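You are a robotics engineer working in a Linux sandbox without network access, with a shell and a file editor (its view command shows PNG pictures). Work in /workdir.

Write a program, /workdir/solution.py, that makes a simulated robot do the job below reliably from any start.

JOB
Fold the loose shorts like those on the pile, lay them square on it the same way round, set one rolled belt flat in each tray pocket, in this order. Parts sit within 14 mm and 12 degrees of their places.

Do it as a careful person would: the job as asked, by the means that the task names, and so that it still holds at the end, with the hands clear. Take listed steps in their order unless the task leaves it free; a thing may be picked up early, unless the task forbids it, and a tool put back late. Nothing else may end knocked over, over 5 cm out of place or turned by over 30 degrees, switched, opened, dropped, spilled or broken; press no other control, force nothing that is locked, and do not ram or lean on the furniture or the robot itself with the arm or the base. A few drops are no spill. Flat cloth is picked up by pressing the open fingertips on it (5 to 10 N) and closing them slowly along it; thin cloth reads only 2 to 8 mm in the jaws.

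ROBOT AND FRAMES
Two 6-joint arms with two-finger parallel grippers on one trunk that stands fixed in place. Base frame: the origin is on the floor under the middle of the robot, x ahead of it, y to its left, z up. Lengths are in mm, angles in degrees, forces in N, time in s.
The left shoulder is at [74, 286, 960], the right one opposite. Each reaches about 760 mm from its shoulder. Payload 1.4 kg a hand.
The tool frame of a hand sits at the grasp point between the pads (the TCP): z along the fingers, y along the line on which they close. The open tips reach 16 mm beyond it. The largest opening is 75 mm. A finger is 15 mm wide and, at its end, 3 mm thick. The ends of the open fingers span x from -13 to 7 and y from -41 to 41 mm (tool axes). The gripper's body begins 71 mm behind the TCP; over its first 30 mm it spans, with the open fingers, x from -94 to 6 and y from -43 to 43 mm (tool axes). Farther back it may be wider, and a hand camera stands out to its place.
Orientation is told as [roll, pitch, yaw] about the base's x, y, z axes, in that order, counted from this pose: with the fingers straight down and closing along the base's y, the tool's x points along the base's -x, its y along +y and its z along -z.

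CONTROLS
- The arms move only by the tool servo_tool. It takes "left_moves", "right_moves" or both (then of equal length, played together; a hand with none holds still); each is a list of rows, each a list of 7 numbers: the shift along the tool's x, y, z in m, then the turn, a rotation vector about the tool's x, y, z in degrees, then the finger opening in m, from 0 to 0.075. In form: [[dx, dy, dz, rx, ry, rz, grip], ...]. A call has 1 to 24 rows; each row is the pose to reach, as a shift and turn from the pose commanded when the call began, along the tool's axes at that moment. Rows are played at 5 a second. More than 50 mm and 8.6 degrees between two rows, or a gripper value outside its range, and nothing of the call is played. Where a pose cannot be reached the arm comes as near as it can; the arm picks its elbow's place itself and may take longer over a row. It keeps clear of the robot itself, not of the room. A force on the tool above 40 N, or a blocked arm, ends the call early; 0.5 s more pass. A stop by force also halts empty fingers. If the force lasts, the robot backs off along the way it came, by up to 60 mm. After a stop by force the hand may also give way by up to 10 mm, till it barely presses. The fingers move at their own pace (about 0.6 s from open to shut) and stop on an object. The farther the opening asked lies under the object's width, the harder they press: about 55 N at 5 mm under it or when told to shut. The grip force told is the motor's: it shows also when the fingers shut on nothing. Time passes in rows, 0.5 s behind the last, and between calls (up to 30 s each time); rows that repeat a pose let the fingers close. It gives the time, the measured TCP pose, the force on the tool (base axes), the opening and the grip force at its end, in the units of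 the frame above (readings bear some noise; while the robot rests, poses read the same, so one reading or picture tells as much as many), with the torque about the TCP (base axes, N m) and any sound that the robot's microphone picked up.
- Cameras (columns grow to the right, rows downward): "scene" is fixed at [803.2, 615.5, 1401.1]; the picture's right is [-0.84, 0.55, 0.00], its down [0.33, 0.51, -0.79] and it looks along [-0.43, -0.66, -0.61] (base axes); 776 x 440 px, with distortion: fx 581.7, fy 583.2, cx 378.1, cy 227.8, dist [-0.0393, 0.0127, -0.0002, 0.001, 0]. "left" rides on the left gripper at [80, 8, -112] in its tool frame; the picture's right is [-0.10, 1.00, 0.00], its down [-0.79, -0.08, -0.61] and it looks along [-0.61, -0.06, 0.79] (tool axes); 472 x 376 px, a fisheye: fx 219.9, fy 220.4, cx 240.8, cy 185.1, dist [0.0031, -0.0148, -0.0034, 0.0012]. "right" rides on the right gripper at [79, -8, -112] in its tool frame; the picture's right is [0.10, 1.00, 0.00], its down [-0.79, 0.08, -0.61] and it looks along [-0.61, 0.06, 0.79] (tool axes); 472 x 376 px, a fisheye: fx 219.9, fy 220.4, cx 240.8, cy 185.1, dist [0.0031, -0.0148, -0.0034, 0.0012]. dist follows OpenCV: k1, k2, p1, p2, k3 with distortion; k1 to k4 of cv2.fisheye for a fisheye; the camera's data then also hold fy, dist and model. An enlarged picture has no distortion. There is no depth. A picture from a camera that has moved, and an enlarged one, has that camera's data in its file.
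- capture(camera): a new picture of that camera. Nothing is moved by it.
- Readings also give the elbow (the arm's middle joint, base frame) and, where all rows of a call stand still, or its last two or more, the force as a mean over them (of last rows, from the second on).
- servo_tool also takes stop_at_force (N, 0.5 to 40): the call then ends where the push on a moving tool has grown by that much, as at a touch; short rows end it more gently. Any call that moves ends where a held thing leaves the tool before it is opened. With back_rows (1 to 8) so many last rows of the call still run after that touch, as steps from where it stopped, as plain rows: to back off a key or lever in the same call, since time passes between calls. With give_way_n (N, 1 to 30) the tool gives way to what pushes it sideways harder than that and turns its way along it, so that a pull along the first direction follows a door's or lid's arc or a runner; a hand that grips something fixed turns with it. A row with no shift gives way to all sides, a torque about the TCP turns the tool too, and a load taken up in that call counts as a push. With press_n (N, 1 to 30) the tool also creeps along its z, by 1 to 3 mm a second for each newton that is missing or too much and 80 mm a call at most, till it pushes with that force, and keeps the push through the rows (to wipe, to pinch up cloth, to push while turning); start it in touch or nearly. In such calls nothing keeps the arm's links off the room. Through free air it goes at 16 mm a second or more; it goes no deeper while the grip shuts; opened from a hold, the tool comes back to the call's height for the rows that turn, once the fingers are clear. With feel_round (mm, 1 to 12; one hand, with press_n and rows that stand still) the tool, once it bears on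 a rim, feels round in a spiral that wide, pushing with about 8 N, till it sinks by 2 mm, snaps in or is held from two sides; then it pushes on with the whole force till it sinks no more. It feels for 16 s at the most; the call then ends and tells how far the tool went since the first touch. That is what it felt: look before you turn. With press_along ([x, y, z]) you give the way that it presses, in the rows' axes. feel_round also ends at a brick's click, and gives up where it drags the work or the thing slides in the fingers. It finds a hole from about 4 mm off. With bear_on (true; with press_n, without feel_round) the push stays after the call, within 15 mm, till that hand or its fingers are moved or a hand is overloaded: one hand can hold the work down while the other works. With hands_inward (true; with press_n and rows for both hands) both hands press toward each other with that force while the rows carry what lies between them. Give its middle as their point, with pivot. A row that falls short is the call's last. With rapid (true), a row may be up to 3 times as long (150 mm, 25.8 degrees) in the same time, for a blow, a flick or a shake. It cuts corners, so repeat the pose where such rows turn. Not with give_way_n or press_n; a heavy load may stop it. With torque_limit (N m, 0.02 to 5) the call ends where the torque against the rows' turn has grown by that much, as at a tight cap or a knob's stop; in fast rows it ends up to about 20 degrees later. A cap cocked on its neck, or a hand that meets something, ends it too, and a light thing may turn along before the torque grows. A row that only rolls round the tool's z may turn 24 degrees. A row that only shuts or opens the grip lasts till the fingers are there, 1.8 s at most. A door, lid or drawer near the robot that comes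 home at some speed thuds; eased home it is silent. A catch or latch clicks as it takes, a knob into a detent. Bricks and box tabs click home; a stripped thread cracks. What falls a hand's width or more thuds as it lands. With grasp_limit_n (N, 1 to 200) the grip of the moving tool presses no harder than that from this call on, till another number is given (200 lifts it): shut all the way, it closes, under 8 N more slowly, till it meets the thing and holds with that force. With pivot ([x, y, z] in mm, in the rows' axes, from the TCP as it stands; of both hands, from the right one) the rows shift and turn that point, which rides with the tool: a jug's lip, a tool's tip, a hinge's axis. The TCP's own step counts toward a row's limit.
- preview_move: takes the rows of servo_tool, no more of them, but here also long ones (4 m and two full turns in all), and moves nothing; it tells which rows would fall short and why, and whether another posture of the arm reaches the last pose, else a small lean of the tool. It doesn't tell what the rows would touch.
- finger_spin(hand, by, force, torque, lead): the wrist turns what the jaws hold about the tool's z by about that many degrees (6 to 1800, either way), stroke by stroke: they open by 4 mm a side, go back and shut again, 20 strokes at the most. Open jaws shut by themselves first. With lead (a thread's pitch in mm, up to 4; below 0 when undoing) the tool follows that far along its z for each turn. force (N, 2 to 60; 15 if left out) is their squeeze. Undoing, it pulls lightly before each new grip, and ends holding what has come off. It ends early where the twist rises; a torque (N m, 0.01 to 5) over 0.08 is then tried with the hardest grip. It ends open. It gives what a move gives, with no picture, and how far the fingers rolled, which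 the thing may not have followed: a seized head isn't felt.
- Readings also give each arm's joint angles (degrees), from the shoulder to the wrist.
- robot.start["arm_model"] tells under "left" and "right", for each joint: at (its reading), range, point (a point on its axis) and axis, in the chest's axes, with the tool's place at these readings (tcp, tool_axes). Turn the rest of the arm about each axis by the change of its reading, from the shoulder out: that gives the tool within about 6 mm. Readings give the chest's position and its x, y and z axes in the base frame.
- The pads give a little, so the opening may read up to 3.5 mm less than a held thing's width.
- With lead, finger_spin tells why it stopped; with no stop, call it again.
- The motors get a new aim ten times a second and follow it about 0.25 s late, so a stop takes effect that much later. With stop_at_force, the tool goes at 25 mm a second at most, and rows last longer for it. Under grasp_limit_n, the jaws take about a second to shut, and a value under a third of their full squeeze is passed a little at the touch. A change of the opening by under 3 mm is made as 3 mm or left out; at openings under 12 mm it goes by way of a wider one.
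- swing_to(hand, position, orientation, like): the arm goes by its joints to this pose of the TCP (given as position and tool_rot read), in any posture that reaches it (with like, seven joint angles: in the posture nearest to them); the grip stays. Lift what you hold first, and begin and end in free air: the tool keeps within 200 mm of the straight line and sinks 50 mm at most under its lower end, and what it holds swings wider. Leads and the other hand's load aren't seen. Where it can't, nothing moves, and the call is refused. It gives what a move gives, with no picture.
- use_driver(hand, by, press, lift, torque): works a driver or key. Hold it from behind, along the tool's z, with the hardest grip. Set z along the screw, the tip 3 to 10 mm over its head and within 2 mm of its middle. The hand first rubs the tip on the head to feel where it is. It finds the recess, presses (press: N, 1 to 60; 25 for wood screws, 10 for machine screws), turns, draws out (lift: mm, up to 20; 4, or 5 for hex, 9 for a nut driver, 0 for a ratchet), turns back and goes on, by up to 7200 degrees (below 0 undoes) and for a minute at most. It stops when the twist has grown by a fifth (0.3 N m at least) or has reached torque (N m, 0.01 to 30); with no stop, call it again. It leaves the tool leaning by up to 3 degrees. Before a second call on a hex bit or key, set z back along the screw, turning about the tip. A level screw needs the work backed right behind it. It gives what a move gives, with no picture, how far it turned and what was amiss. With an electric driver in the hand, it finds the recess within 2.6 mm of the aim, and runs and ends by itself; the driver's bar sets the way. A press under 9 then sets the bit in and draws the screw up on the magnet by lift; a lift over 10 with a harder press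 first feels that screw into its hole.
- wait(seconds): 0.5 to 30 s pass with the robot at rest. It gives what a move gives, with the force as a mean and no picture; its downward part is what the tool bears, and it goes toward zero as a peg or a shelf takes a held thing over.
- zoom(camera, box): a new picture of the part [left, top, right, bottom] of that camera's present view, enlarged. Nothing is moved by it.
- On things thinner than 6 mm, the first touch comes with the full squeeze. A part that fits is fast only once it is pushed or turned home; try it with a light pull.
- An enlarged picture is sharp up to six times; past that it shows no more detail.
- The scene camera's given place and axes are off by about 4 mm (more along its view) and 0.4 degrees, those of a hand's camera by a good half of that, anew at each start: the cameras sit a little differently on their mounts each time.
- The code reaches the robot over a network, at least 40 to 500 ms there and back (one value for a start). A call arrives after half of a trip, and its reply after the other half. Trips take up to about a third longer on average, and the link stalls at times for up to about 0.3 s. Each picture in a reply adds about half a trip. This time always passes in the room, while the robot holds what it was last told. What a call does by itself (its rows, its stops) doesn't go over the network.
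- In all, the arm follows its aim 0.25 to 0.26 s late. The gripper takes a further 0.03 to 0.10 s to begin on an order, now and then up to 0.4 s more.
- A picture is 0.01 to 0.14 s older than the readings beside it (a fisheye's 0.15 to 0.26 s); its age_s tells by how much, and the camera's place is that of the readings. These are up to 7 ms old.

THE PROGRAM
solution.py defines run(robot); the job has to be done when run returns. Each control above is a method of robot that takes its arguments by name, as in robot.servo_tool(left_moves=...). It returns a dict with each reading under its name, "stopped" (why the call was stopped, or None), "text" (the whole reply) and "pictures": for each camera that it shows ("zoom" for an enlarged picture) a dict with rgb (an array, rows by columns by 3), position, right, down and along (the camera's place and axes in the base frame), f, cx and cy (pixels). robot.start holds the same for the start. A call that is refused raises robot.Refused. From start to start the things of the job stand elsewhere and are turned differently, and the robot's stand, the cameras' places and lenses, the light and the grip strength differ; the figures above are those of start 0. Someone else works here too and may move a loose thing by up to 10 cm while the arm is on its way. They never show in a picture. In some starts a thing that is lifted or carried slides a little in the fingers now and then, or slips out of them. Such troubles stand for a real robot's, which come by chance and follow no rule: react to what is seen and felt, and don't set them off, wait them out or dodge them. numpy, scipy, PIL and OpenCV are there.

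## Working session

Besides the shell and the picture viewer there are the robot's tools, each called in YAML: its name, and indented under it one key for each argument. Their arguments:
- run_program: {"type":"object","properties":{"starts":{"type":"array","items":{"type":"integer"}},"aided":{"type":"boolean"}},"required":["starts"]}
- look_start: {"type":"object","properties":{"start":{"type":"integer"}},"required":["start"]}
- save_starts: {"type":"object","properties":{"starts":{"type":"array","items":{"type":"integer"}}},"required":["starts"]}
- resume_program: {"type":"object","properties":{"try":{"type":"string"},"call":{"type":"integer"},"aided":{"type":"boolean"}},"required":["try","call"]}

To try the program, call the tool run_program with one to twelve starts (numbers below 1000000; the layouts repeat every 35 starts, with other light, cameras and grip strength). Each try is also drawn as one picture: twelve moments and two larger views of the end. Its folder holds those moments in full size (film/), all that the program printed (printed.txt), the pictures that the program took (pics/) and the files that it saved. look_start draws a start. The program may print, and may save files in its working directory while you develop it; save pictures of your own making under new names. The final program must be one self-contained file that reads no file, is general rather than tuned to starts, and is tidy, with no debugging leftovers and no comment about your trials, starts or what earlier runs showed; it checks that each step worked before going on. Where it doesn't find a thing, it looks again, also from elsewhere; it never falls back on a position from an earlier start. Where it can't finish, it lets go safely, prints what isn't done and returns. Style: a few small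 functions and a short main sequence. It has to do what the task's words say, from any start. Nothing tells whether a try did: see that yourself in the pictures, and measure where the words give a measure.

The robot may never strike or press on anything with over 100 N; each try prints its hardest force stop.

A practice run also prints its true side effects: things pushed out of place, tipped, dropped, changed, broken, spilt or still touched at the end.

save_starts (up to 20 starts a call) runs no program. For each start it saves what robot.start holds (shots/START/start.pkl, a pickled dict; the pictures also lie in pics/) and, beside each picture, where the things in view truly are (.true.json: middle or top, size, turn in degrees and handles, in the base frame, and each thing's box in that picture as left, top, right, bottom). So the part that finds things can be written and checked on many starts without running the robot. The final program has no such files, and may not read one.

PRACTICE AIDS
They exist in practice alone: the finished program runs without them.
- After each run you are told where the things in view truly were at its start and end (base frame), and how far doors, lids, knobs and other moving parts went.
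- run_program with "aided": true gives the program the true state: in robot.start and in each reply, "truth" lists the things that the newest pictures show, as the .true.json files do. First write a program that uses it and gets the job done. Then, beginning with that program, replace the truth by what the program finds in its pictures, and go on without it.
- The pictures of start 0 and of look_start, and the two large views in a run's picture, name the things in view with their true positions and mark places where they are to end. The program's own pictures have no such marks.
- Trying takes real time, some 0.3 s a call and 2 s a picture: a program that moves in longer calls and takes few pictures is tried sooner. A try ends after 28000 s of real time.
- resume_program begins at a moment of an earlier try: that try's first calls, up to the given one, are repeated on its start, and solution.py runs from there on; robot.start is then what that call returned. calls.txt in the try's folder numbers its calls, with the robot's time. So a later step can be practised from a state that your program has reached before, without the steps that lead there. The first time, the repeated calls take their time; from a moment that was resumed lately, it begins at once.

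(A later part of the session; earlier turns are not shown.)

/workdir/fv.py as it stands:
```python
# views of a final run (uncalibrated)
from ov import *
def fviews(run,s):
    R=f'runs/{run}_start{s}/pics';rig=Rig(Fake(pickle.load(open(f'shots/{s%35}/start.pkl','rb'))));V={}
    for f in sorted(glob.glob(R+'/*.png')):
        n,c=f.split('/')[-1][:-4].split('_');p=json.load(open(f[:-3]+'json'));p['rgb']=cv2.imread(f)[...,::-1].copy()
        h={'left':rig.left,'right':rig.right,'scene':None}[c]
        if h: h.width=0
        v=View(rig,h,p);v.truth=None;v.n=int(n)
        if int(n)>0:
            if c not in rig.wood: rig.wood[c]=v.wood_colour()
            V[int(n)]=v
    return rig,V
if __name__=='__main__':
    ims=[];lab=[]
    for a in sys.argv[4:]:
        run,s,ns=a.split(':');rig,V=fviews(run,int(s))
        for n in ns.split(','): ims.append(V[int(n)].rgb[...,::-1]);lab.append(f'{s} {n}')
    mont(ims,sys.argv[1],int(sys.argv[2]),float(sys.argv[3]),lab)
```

```bash
cd /workdir && cmp solution.py final_108.py && echo same && timeout 60 python3 fe.py 108 315,319,320,322,325,326; cp v/a.png v/b.png; timeout 60 python3 fe.py 108 329,332,334,341,345,347; ls -la v/a.png v/b.png
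```

```text
same
315 pile [517. 594.] -4.4 [294. 311.] result [-3. -2.] -0.3 [-9. 18.]
319 pile [502. 854.] 5.1 [287. 325.] result [ 5. -8.] -0.1 [21. -2.]
320 pile [543. 440.] -2.7 [282. 309.] result [-6. -7.] -2.2 [-7. 19.]
322 pile [506. 602.] 10.1 [293. 322.] result [-13.  -3.] -1.8 [3. 9.]
325 pile [524. 700.] 0.0 [284. 316.] result [-10.  -2.] -2.0 [6. 8.]
326 pile [471. 662.] 8.2 [271. 300.] result [1. 1.] 3.0 [-2. 15.]
329 pile [415. 922.] 4.5 [263. 299.] result [-12. -12.] -5.2 [36. 31.]
332 pile [537. 710.] -11.6 [293. 317.] result [-2.  3.] 3.4 [-0. 25.]
334 pile [512. 630.] 10.3 [275. 303.] result [-14.  -7.] -2.1 [ 1. 20.]
341 pile [501. 636.] -9.6 [283. 313.] result [-1. -1.] -0.8 [-6.  5.]
345 pile [508. 836.] -3.6 [260. 289.] result [ -4. -11.] -1.1 [7. 8.]
347 pile [531. 683.] -17.4 [272. 305.] result [ 2. -8.] 1.1 [ 4. 21.]
-rw-r--r-- 1 agent agent 1755920 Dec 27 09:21 v/a.png
-rw-r--r-- 1 agent agent 1638848 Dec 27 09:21 v/b.png
```

View /workdir/v/b.png

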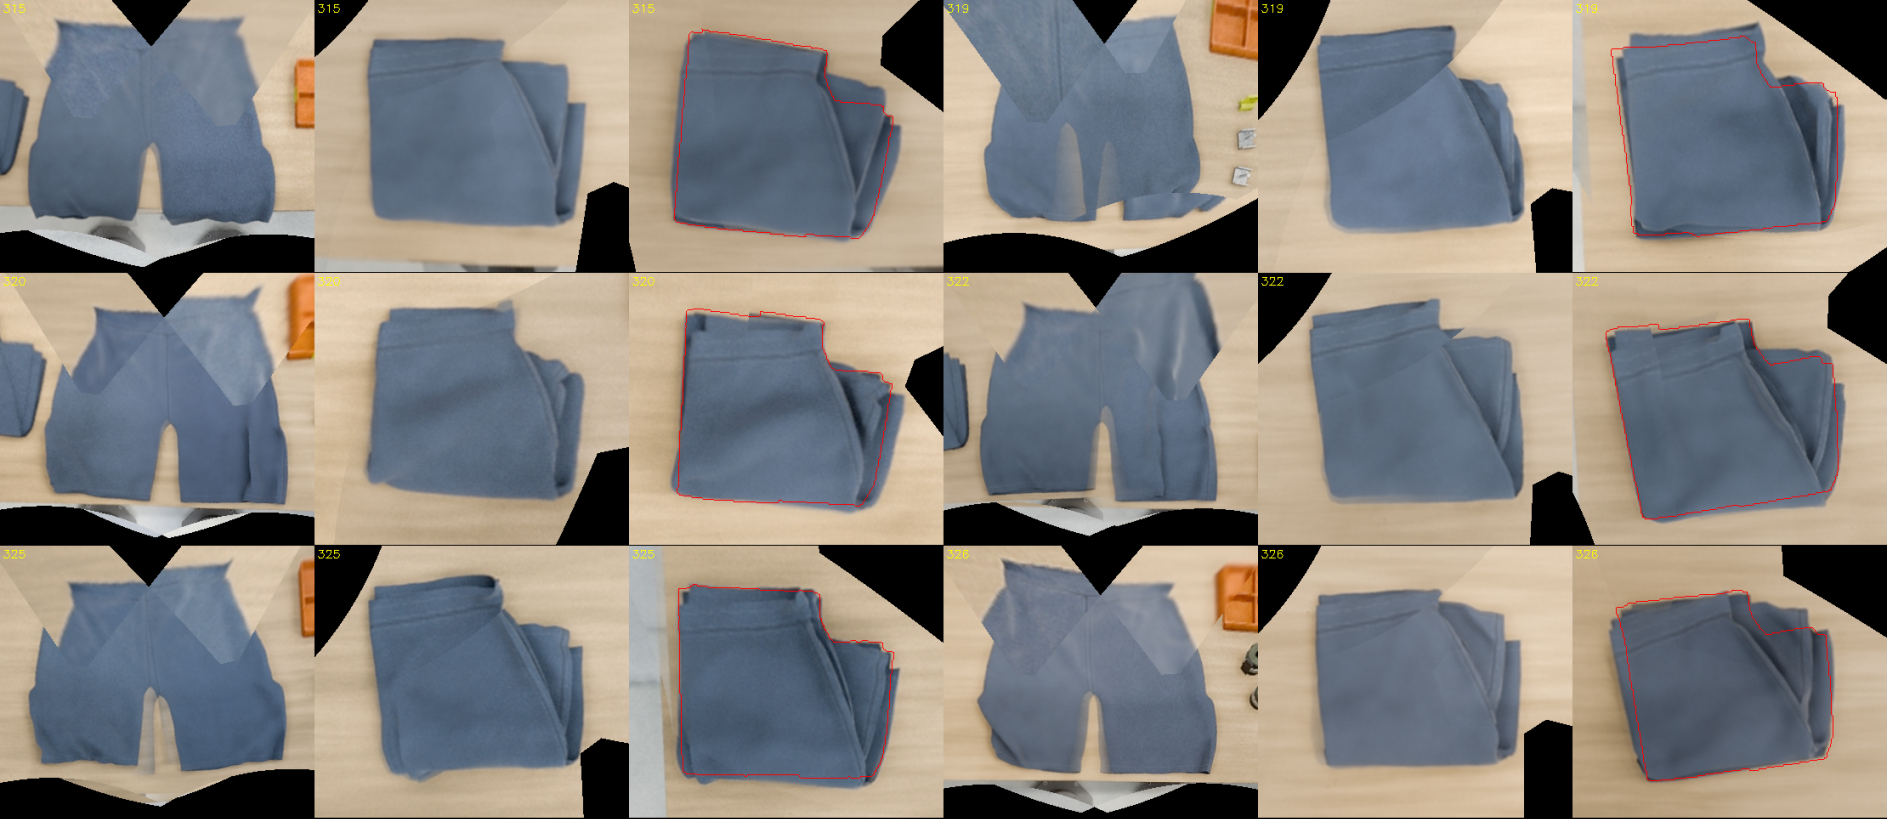

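View /workdir/v/a.png

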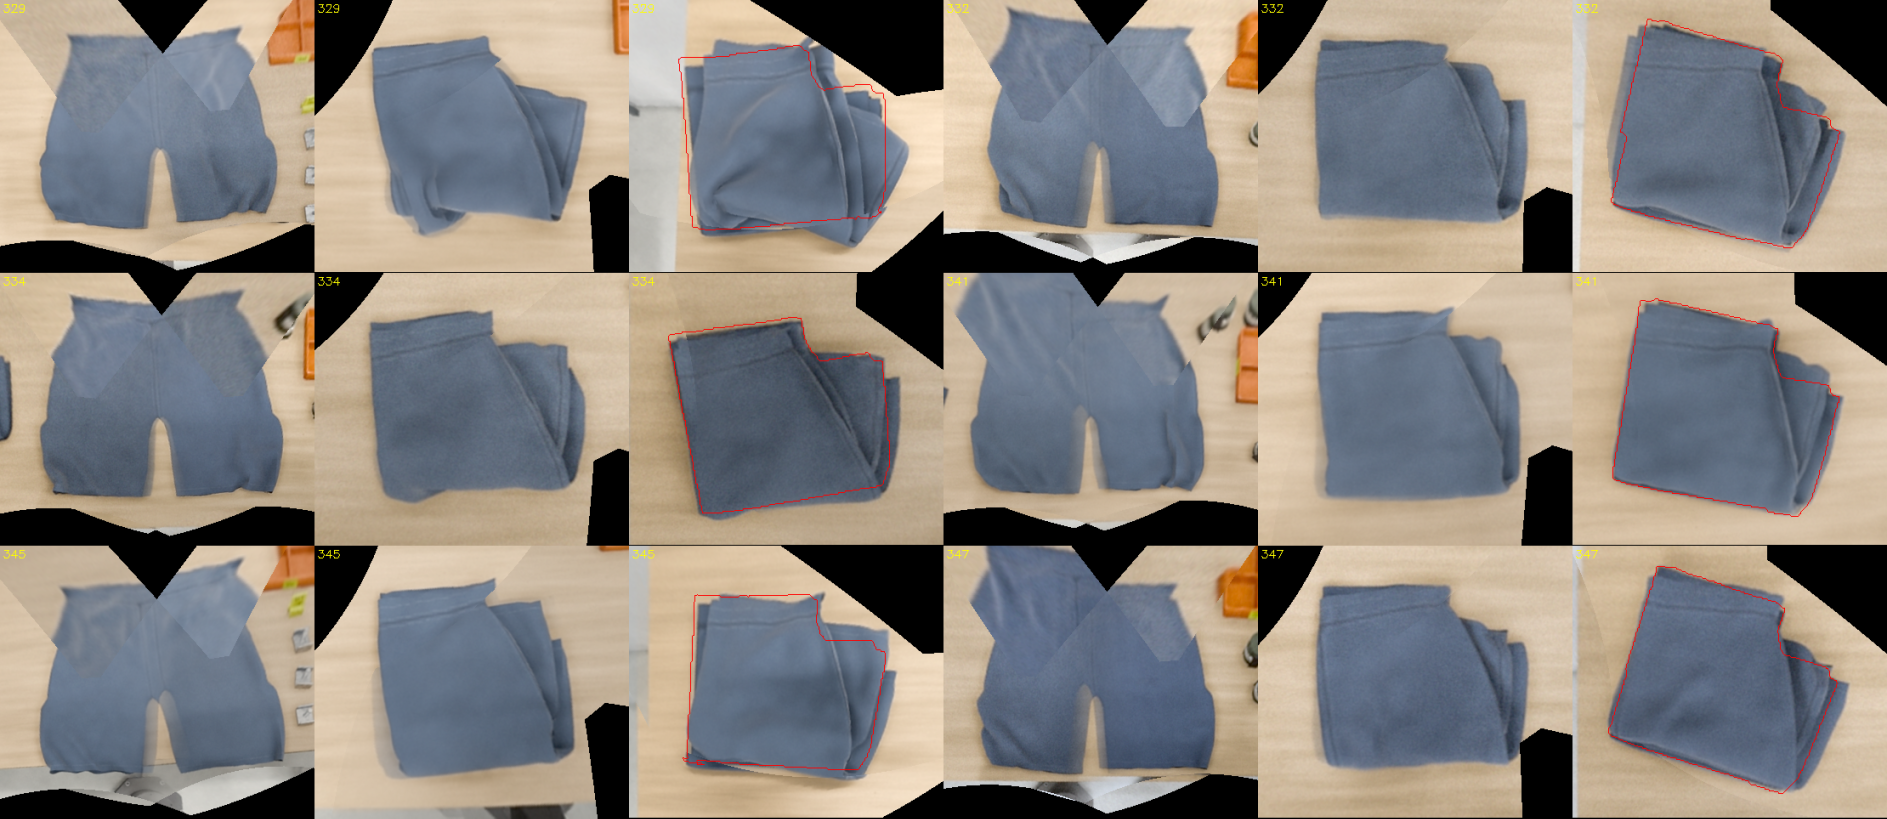

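```bash
cd /workdir && cat fe.py; for s in 315 319 320 322 325 326 329 332 334 341 345 347; do echo "== $s"; cat runs/108_start$s/printed.txt | tail -6; done; ls runs/108_start332
```

```text
# fe.py run starts : spread, packet, and result with the pile's outline, for final runs
from fv import *
ims=[];lab=[]
for s in map(int,sys.argv[2].split(',')):
    rig,V=fviews(sys.argv[1],s);L=[v for v in V.values() if v.name=='left'];R=[v for v in V.values() if v.name=='right']
    T=[t for t in json.load(open(glob.glob(f'shots/{s%35}/pics/*scene.true.json')[0])) if t['name'].startswith('folded') and t['centre'][2]>760] if 0 else None
    pairs=[(a,b) for a in L for b in R if 2<=b.n-a.n<=3]
    if len(pairs)<2: continue
    after=[v for v in L if v.n>pairs[-1][0].n]
    w=World();w.pile_area=np.zeros(BENCH.x.shape,bool);c=(after[0].eye+after[1].eye)/2;w.pile=c
    o=outline_in(w,after[:2],c+[80,80,0],764);m,h,sz=lie_of(o);w.pile=m
    m2,h2,sz2=lie_of(outline_in(w,after[-2:],m,782))
    print(s,'pile',m[:2].round(),round(h,1),sz.round(),'result',((m2-m)@turn('z',h))[:2].round(),round(h2-h,1),(sz2-sz).round())
    y=(pairs[0][0].eye[1]+pairs[0][1].eye[1])/2
    ims.append(ortho(pairs[0],(150,790,y-370,y+370),2.0,744,0,pts=False))
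    p=middle_of(outline_in(w,after[-4:-2],at((500,130)),754))
    ims.append(ortho(after[-4:-2],(p[0]-200,p[0]+200,p[1]-231,p[1]+231),1.25,754,0,pts=False))
    box=(m[0]-200,m[0]+200,m[1]-231,m[1]+231);im=ortho(after[-2:],box,1.25,782,0,pts=False)[::-1,::-1].copy()
    cv2.polylines(im,[Grid(box[:2],box[2:],1.25).cells(o)],True,(0,0,255),1);ims.append(im[::-1,::-1].copy());lab+=[str(s)]*3
mont(ims,'v/a.png',6,.85,lab)
== 315
== 319
== 320
== 322
== 325
== 326
== 329
Not done: folding and stacking the shorts (the shorts do not lie square on the pile).
== 332
== 334
== 341
== 345
== 347
calls.txt
film
film.png
pics
printed.txt
solution.py
```

```bash
cd /workdir && ls runs/108_start332/film; head -5 runs/108_start332/calls.txt; for s in 315 319 320 322 325 326 329 332 334 341 345 347; do echo "== $s calls $(wc -l < runs/108_start$s/calls.txt)"; grep -i -E "slip|left the|leaves|thud|stopp|force stop|blocked" runs/108_start$s/calls.txt | cut -c1-200 | grep -v stop_at_force | head -8; done
```

```text
00_0s.png
01_27s.png
02_49s.png
03_97s.png
04_124s.png
05_174s.png
06_217s.png
07_302s.png
08_377s.png
09_518s.png
10_607s.png
11_709s.png
1 1.3 s servo_tool
2 2.1 s servo_tool
3 3.7 s swing_to
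4 5.1 s swing_to
5 6.2 s wait
== 315 calls 480
== 319 calls 553
== 320 calls 480
== 322 calls 533
== 325 calls 498
== 326 calls 520
== 329 calls 527
== 332 calls 533
== 334 calls 448
== 341 calls 525
== 345 calls 538
== 347 calls 642
```

View /workdir/runs/108_start332/film.png

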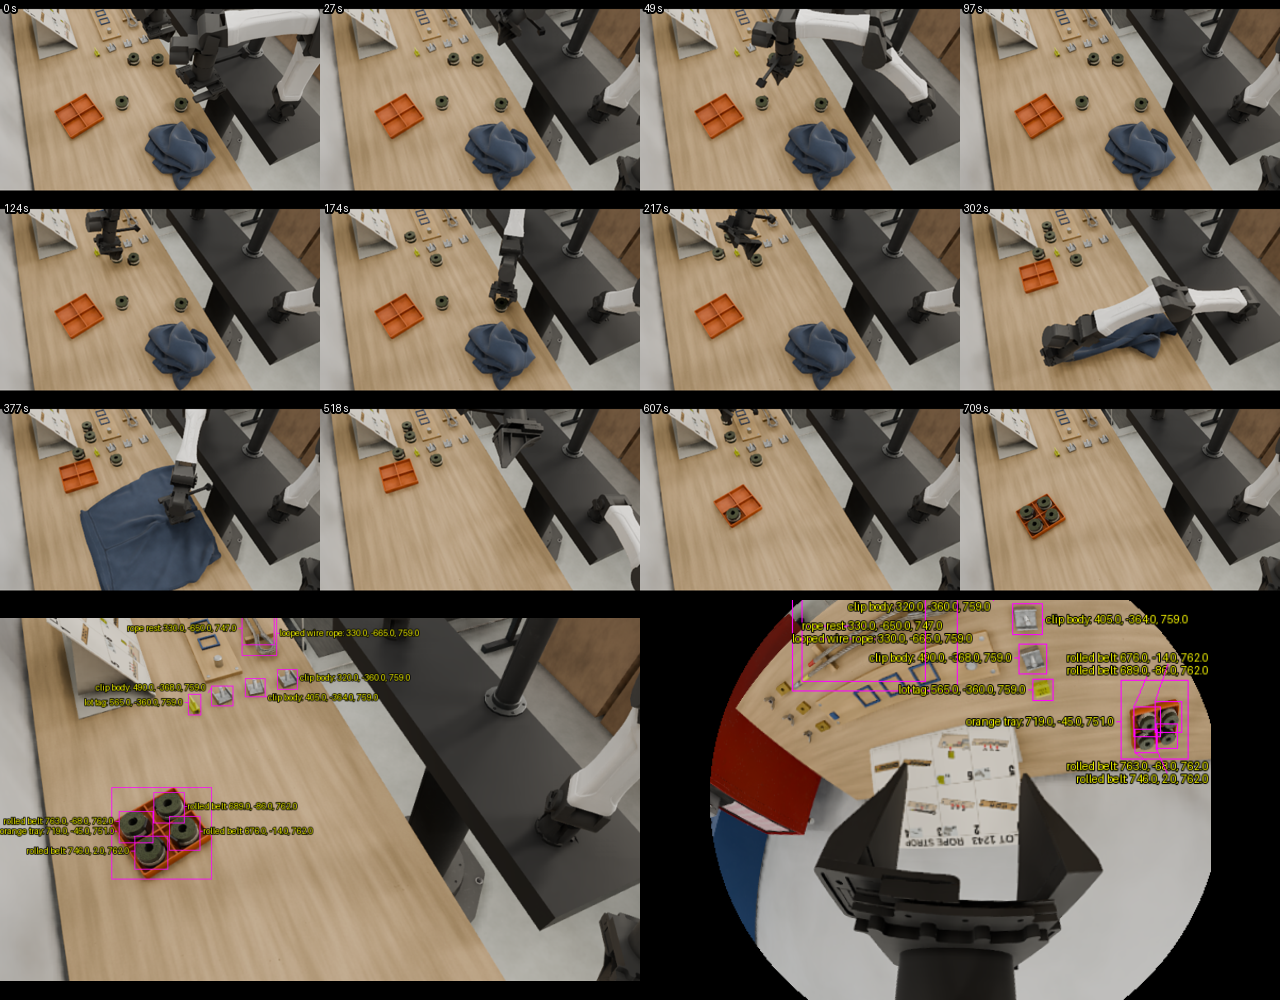

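```bash
cd /workdir && python3 - <<'E'
import glob,cv2,numpy as np
ims=[]
for s in [315,319,320,322,325,326,329,332,334,341,345,347]:
    f=sorted(glob.glob(f'runs/108_start{s}/film/*.png'))[-1]
    im=cv2.imread(f);im=cv2.resize(im,(620,352))
    cv2.putText(im,str(s),(5,22),0,.8,(0,255,255),2);ims.append(im)
cv2.imwrite('v/end108.png',np.vstack([np.hstack(ims[i:i+3]) for i in range(0,12,3)]))
E
cmp solution.py runs/108_start347/solution.py && echo same
```

```text
same
```

View /workdir/v/end108.png

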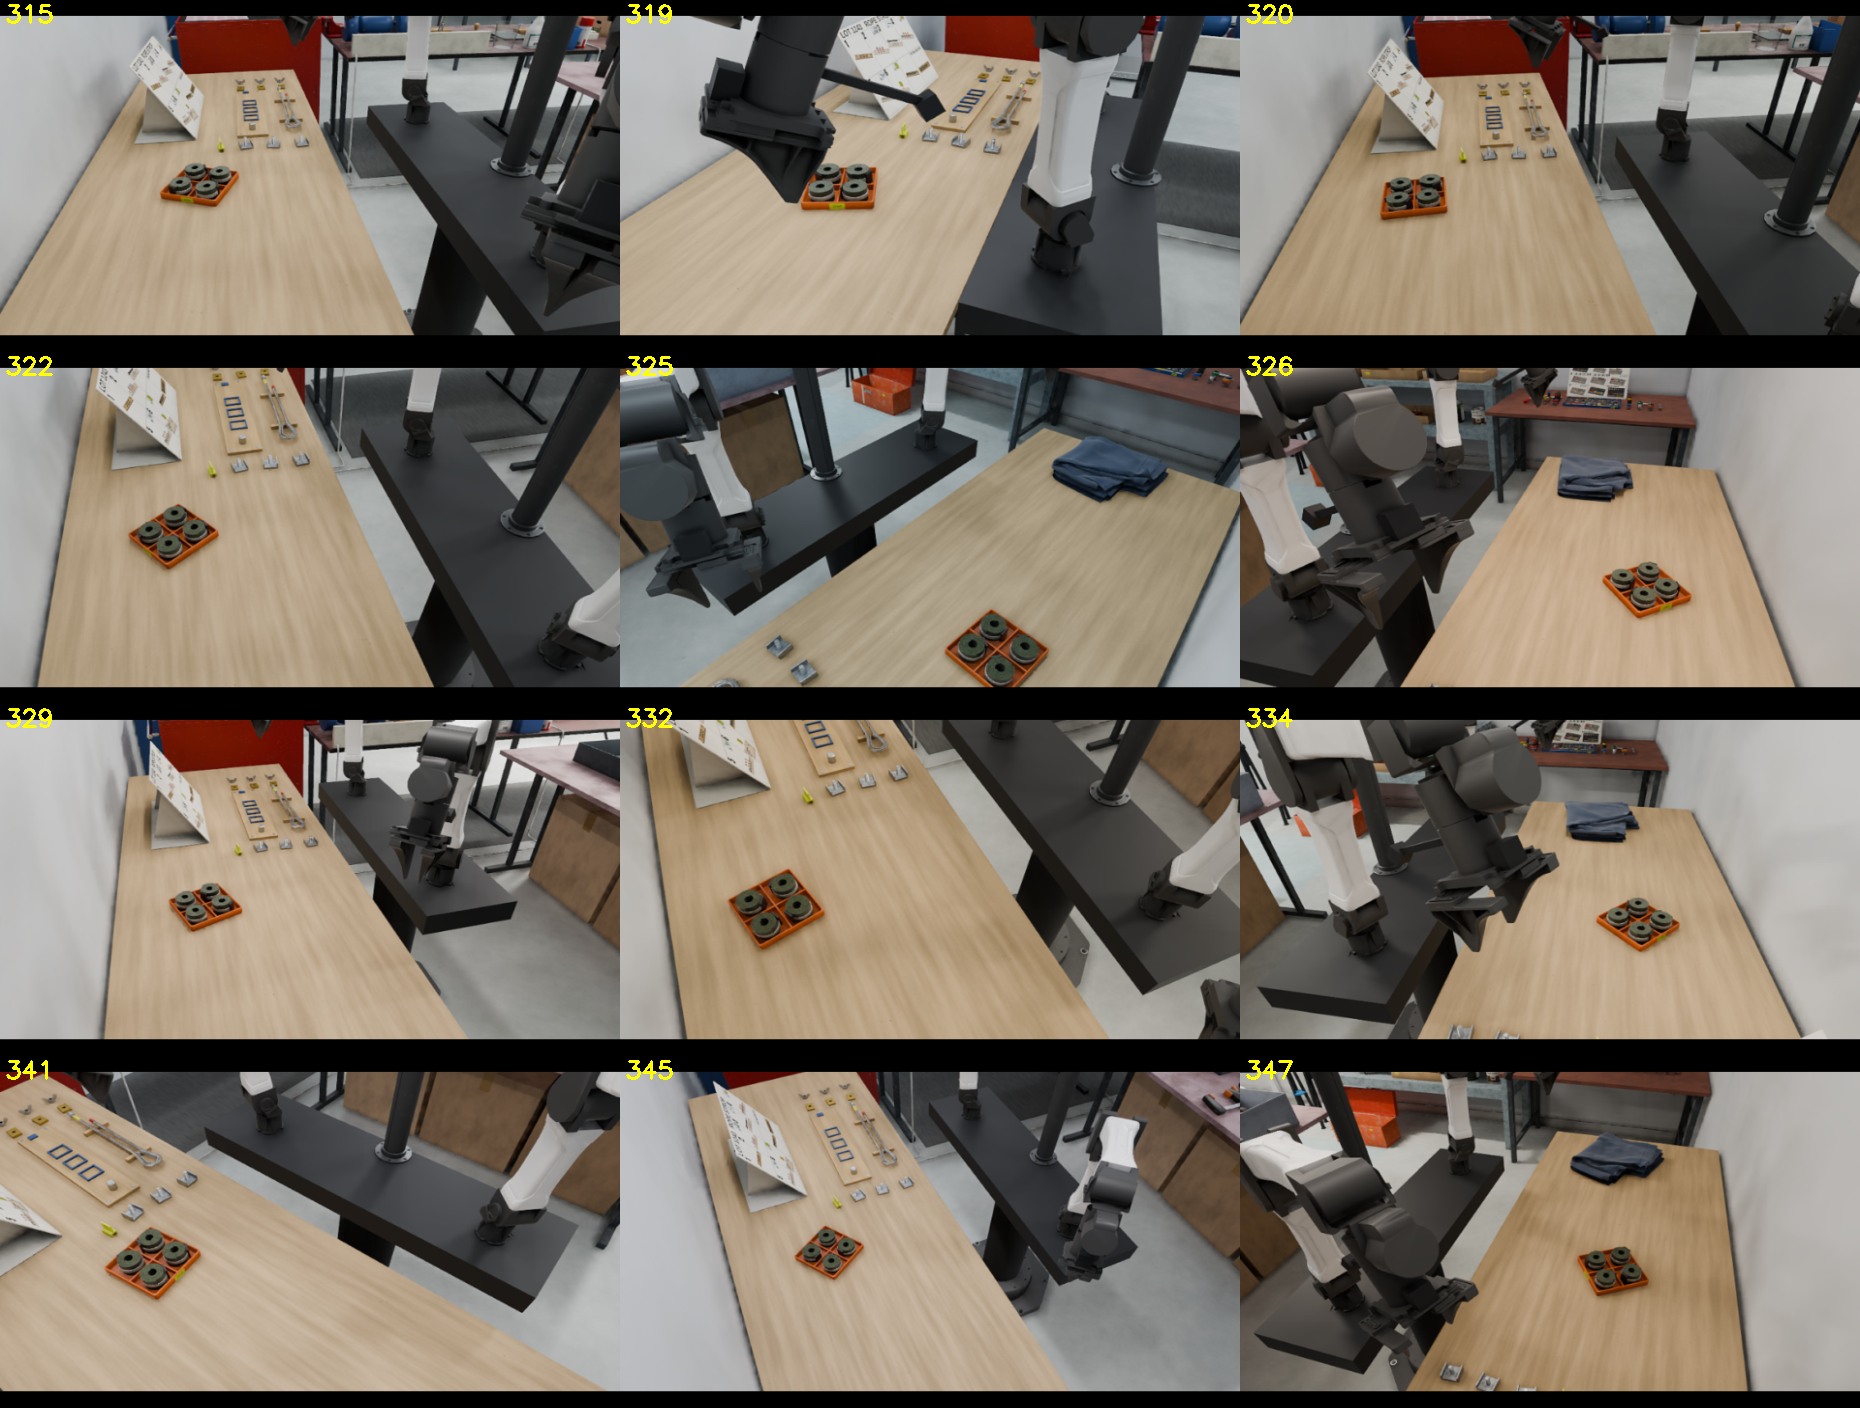

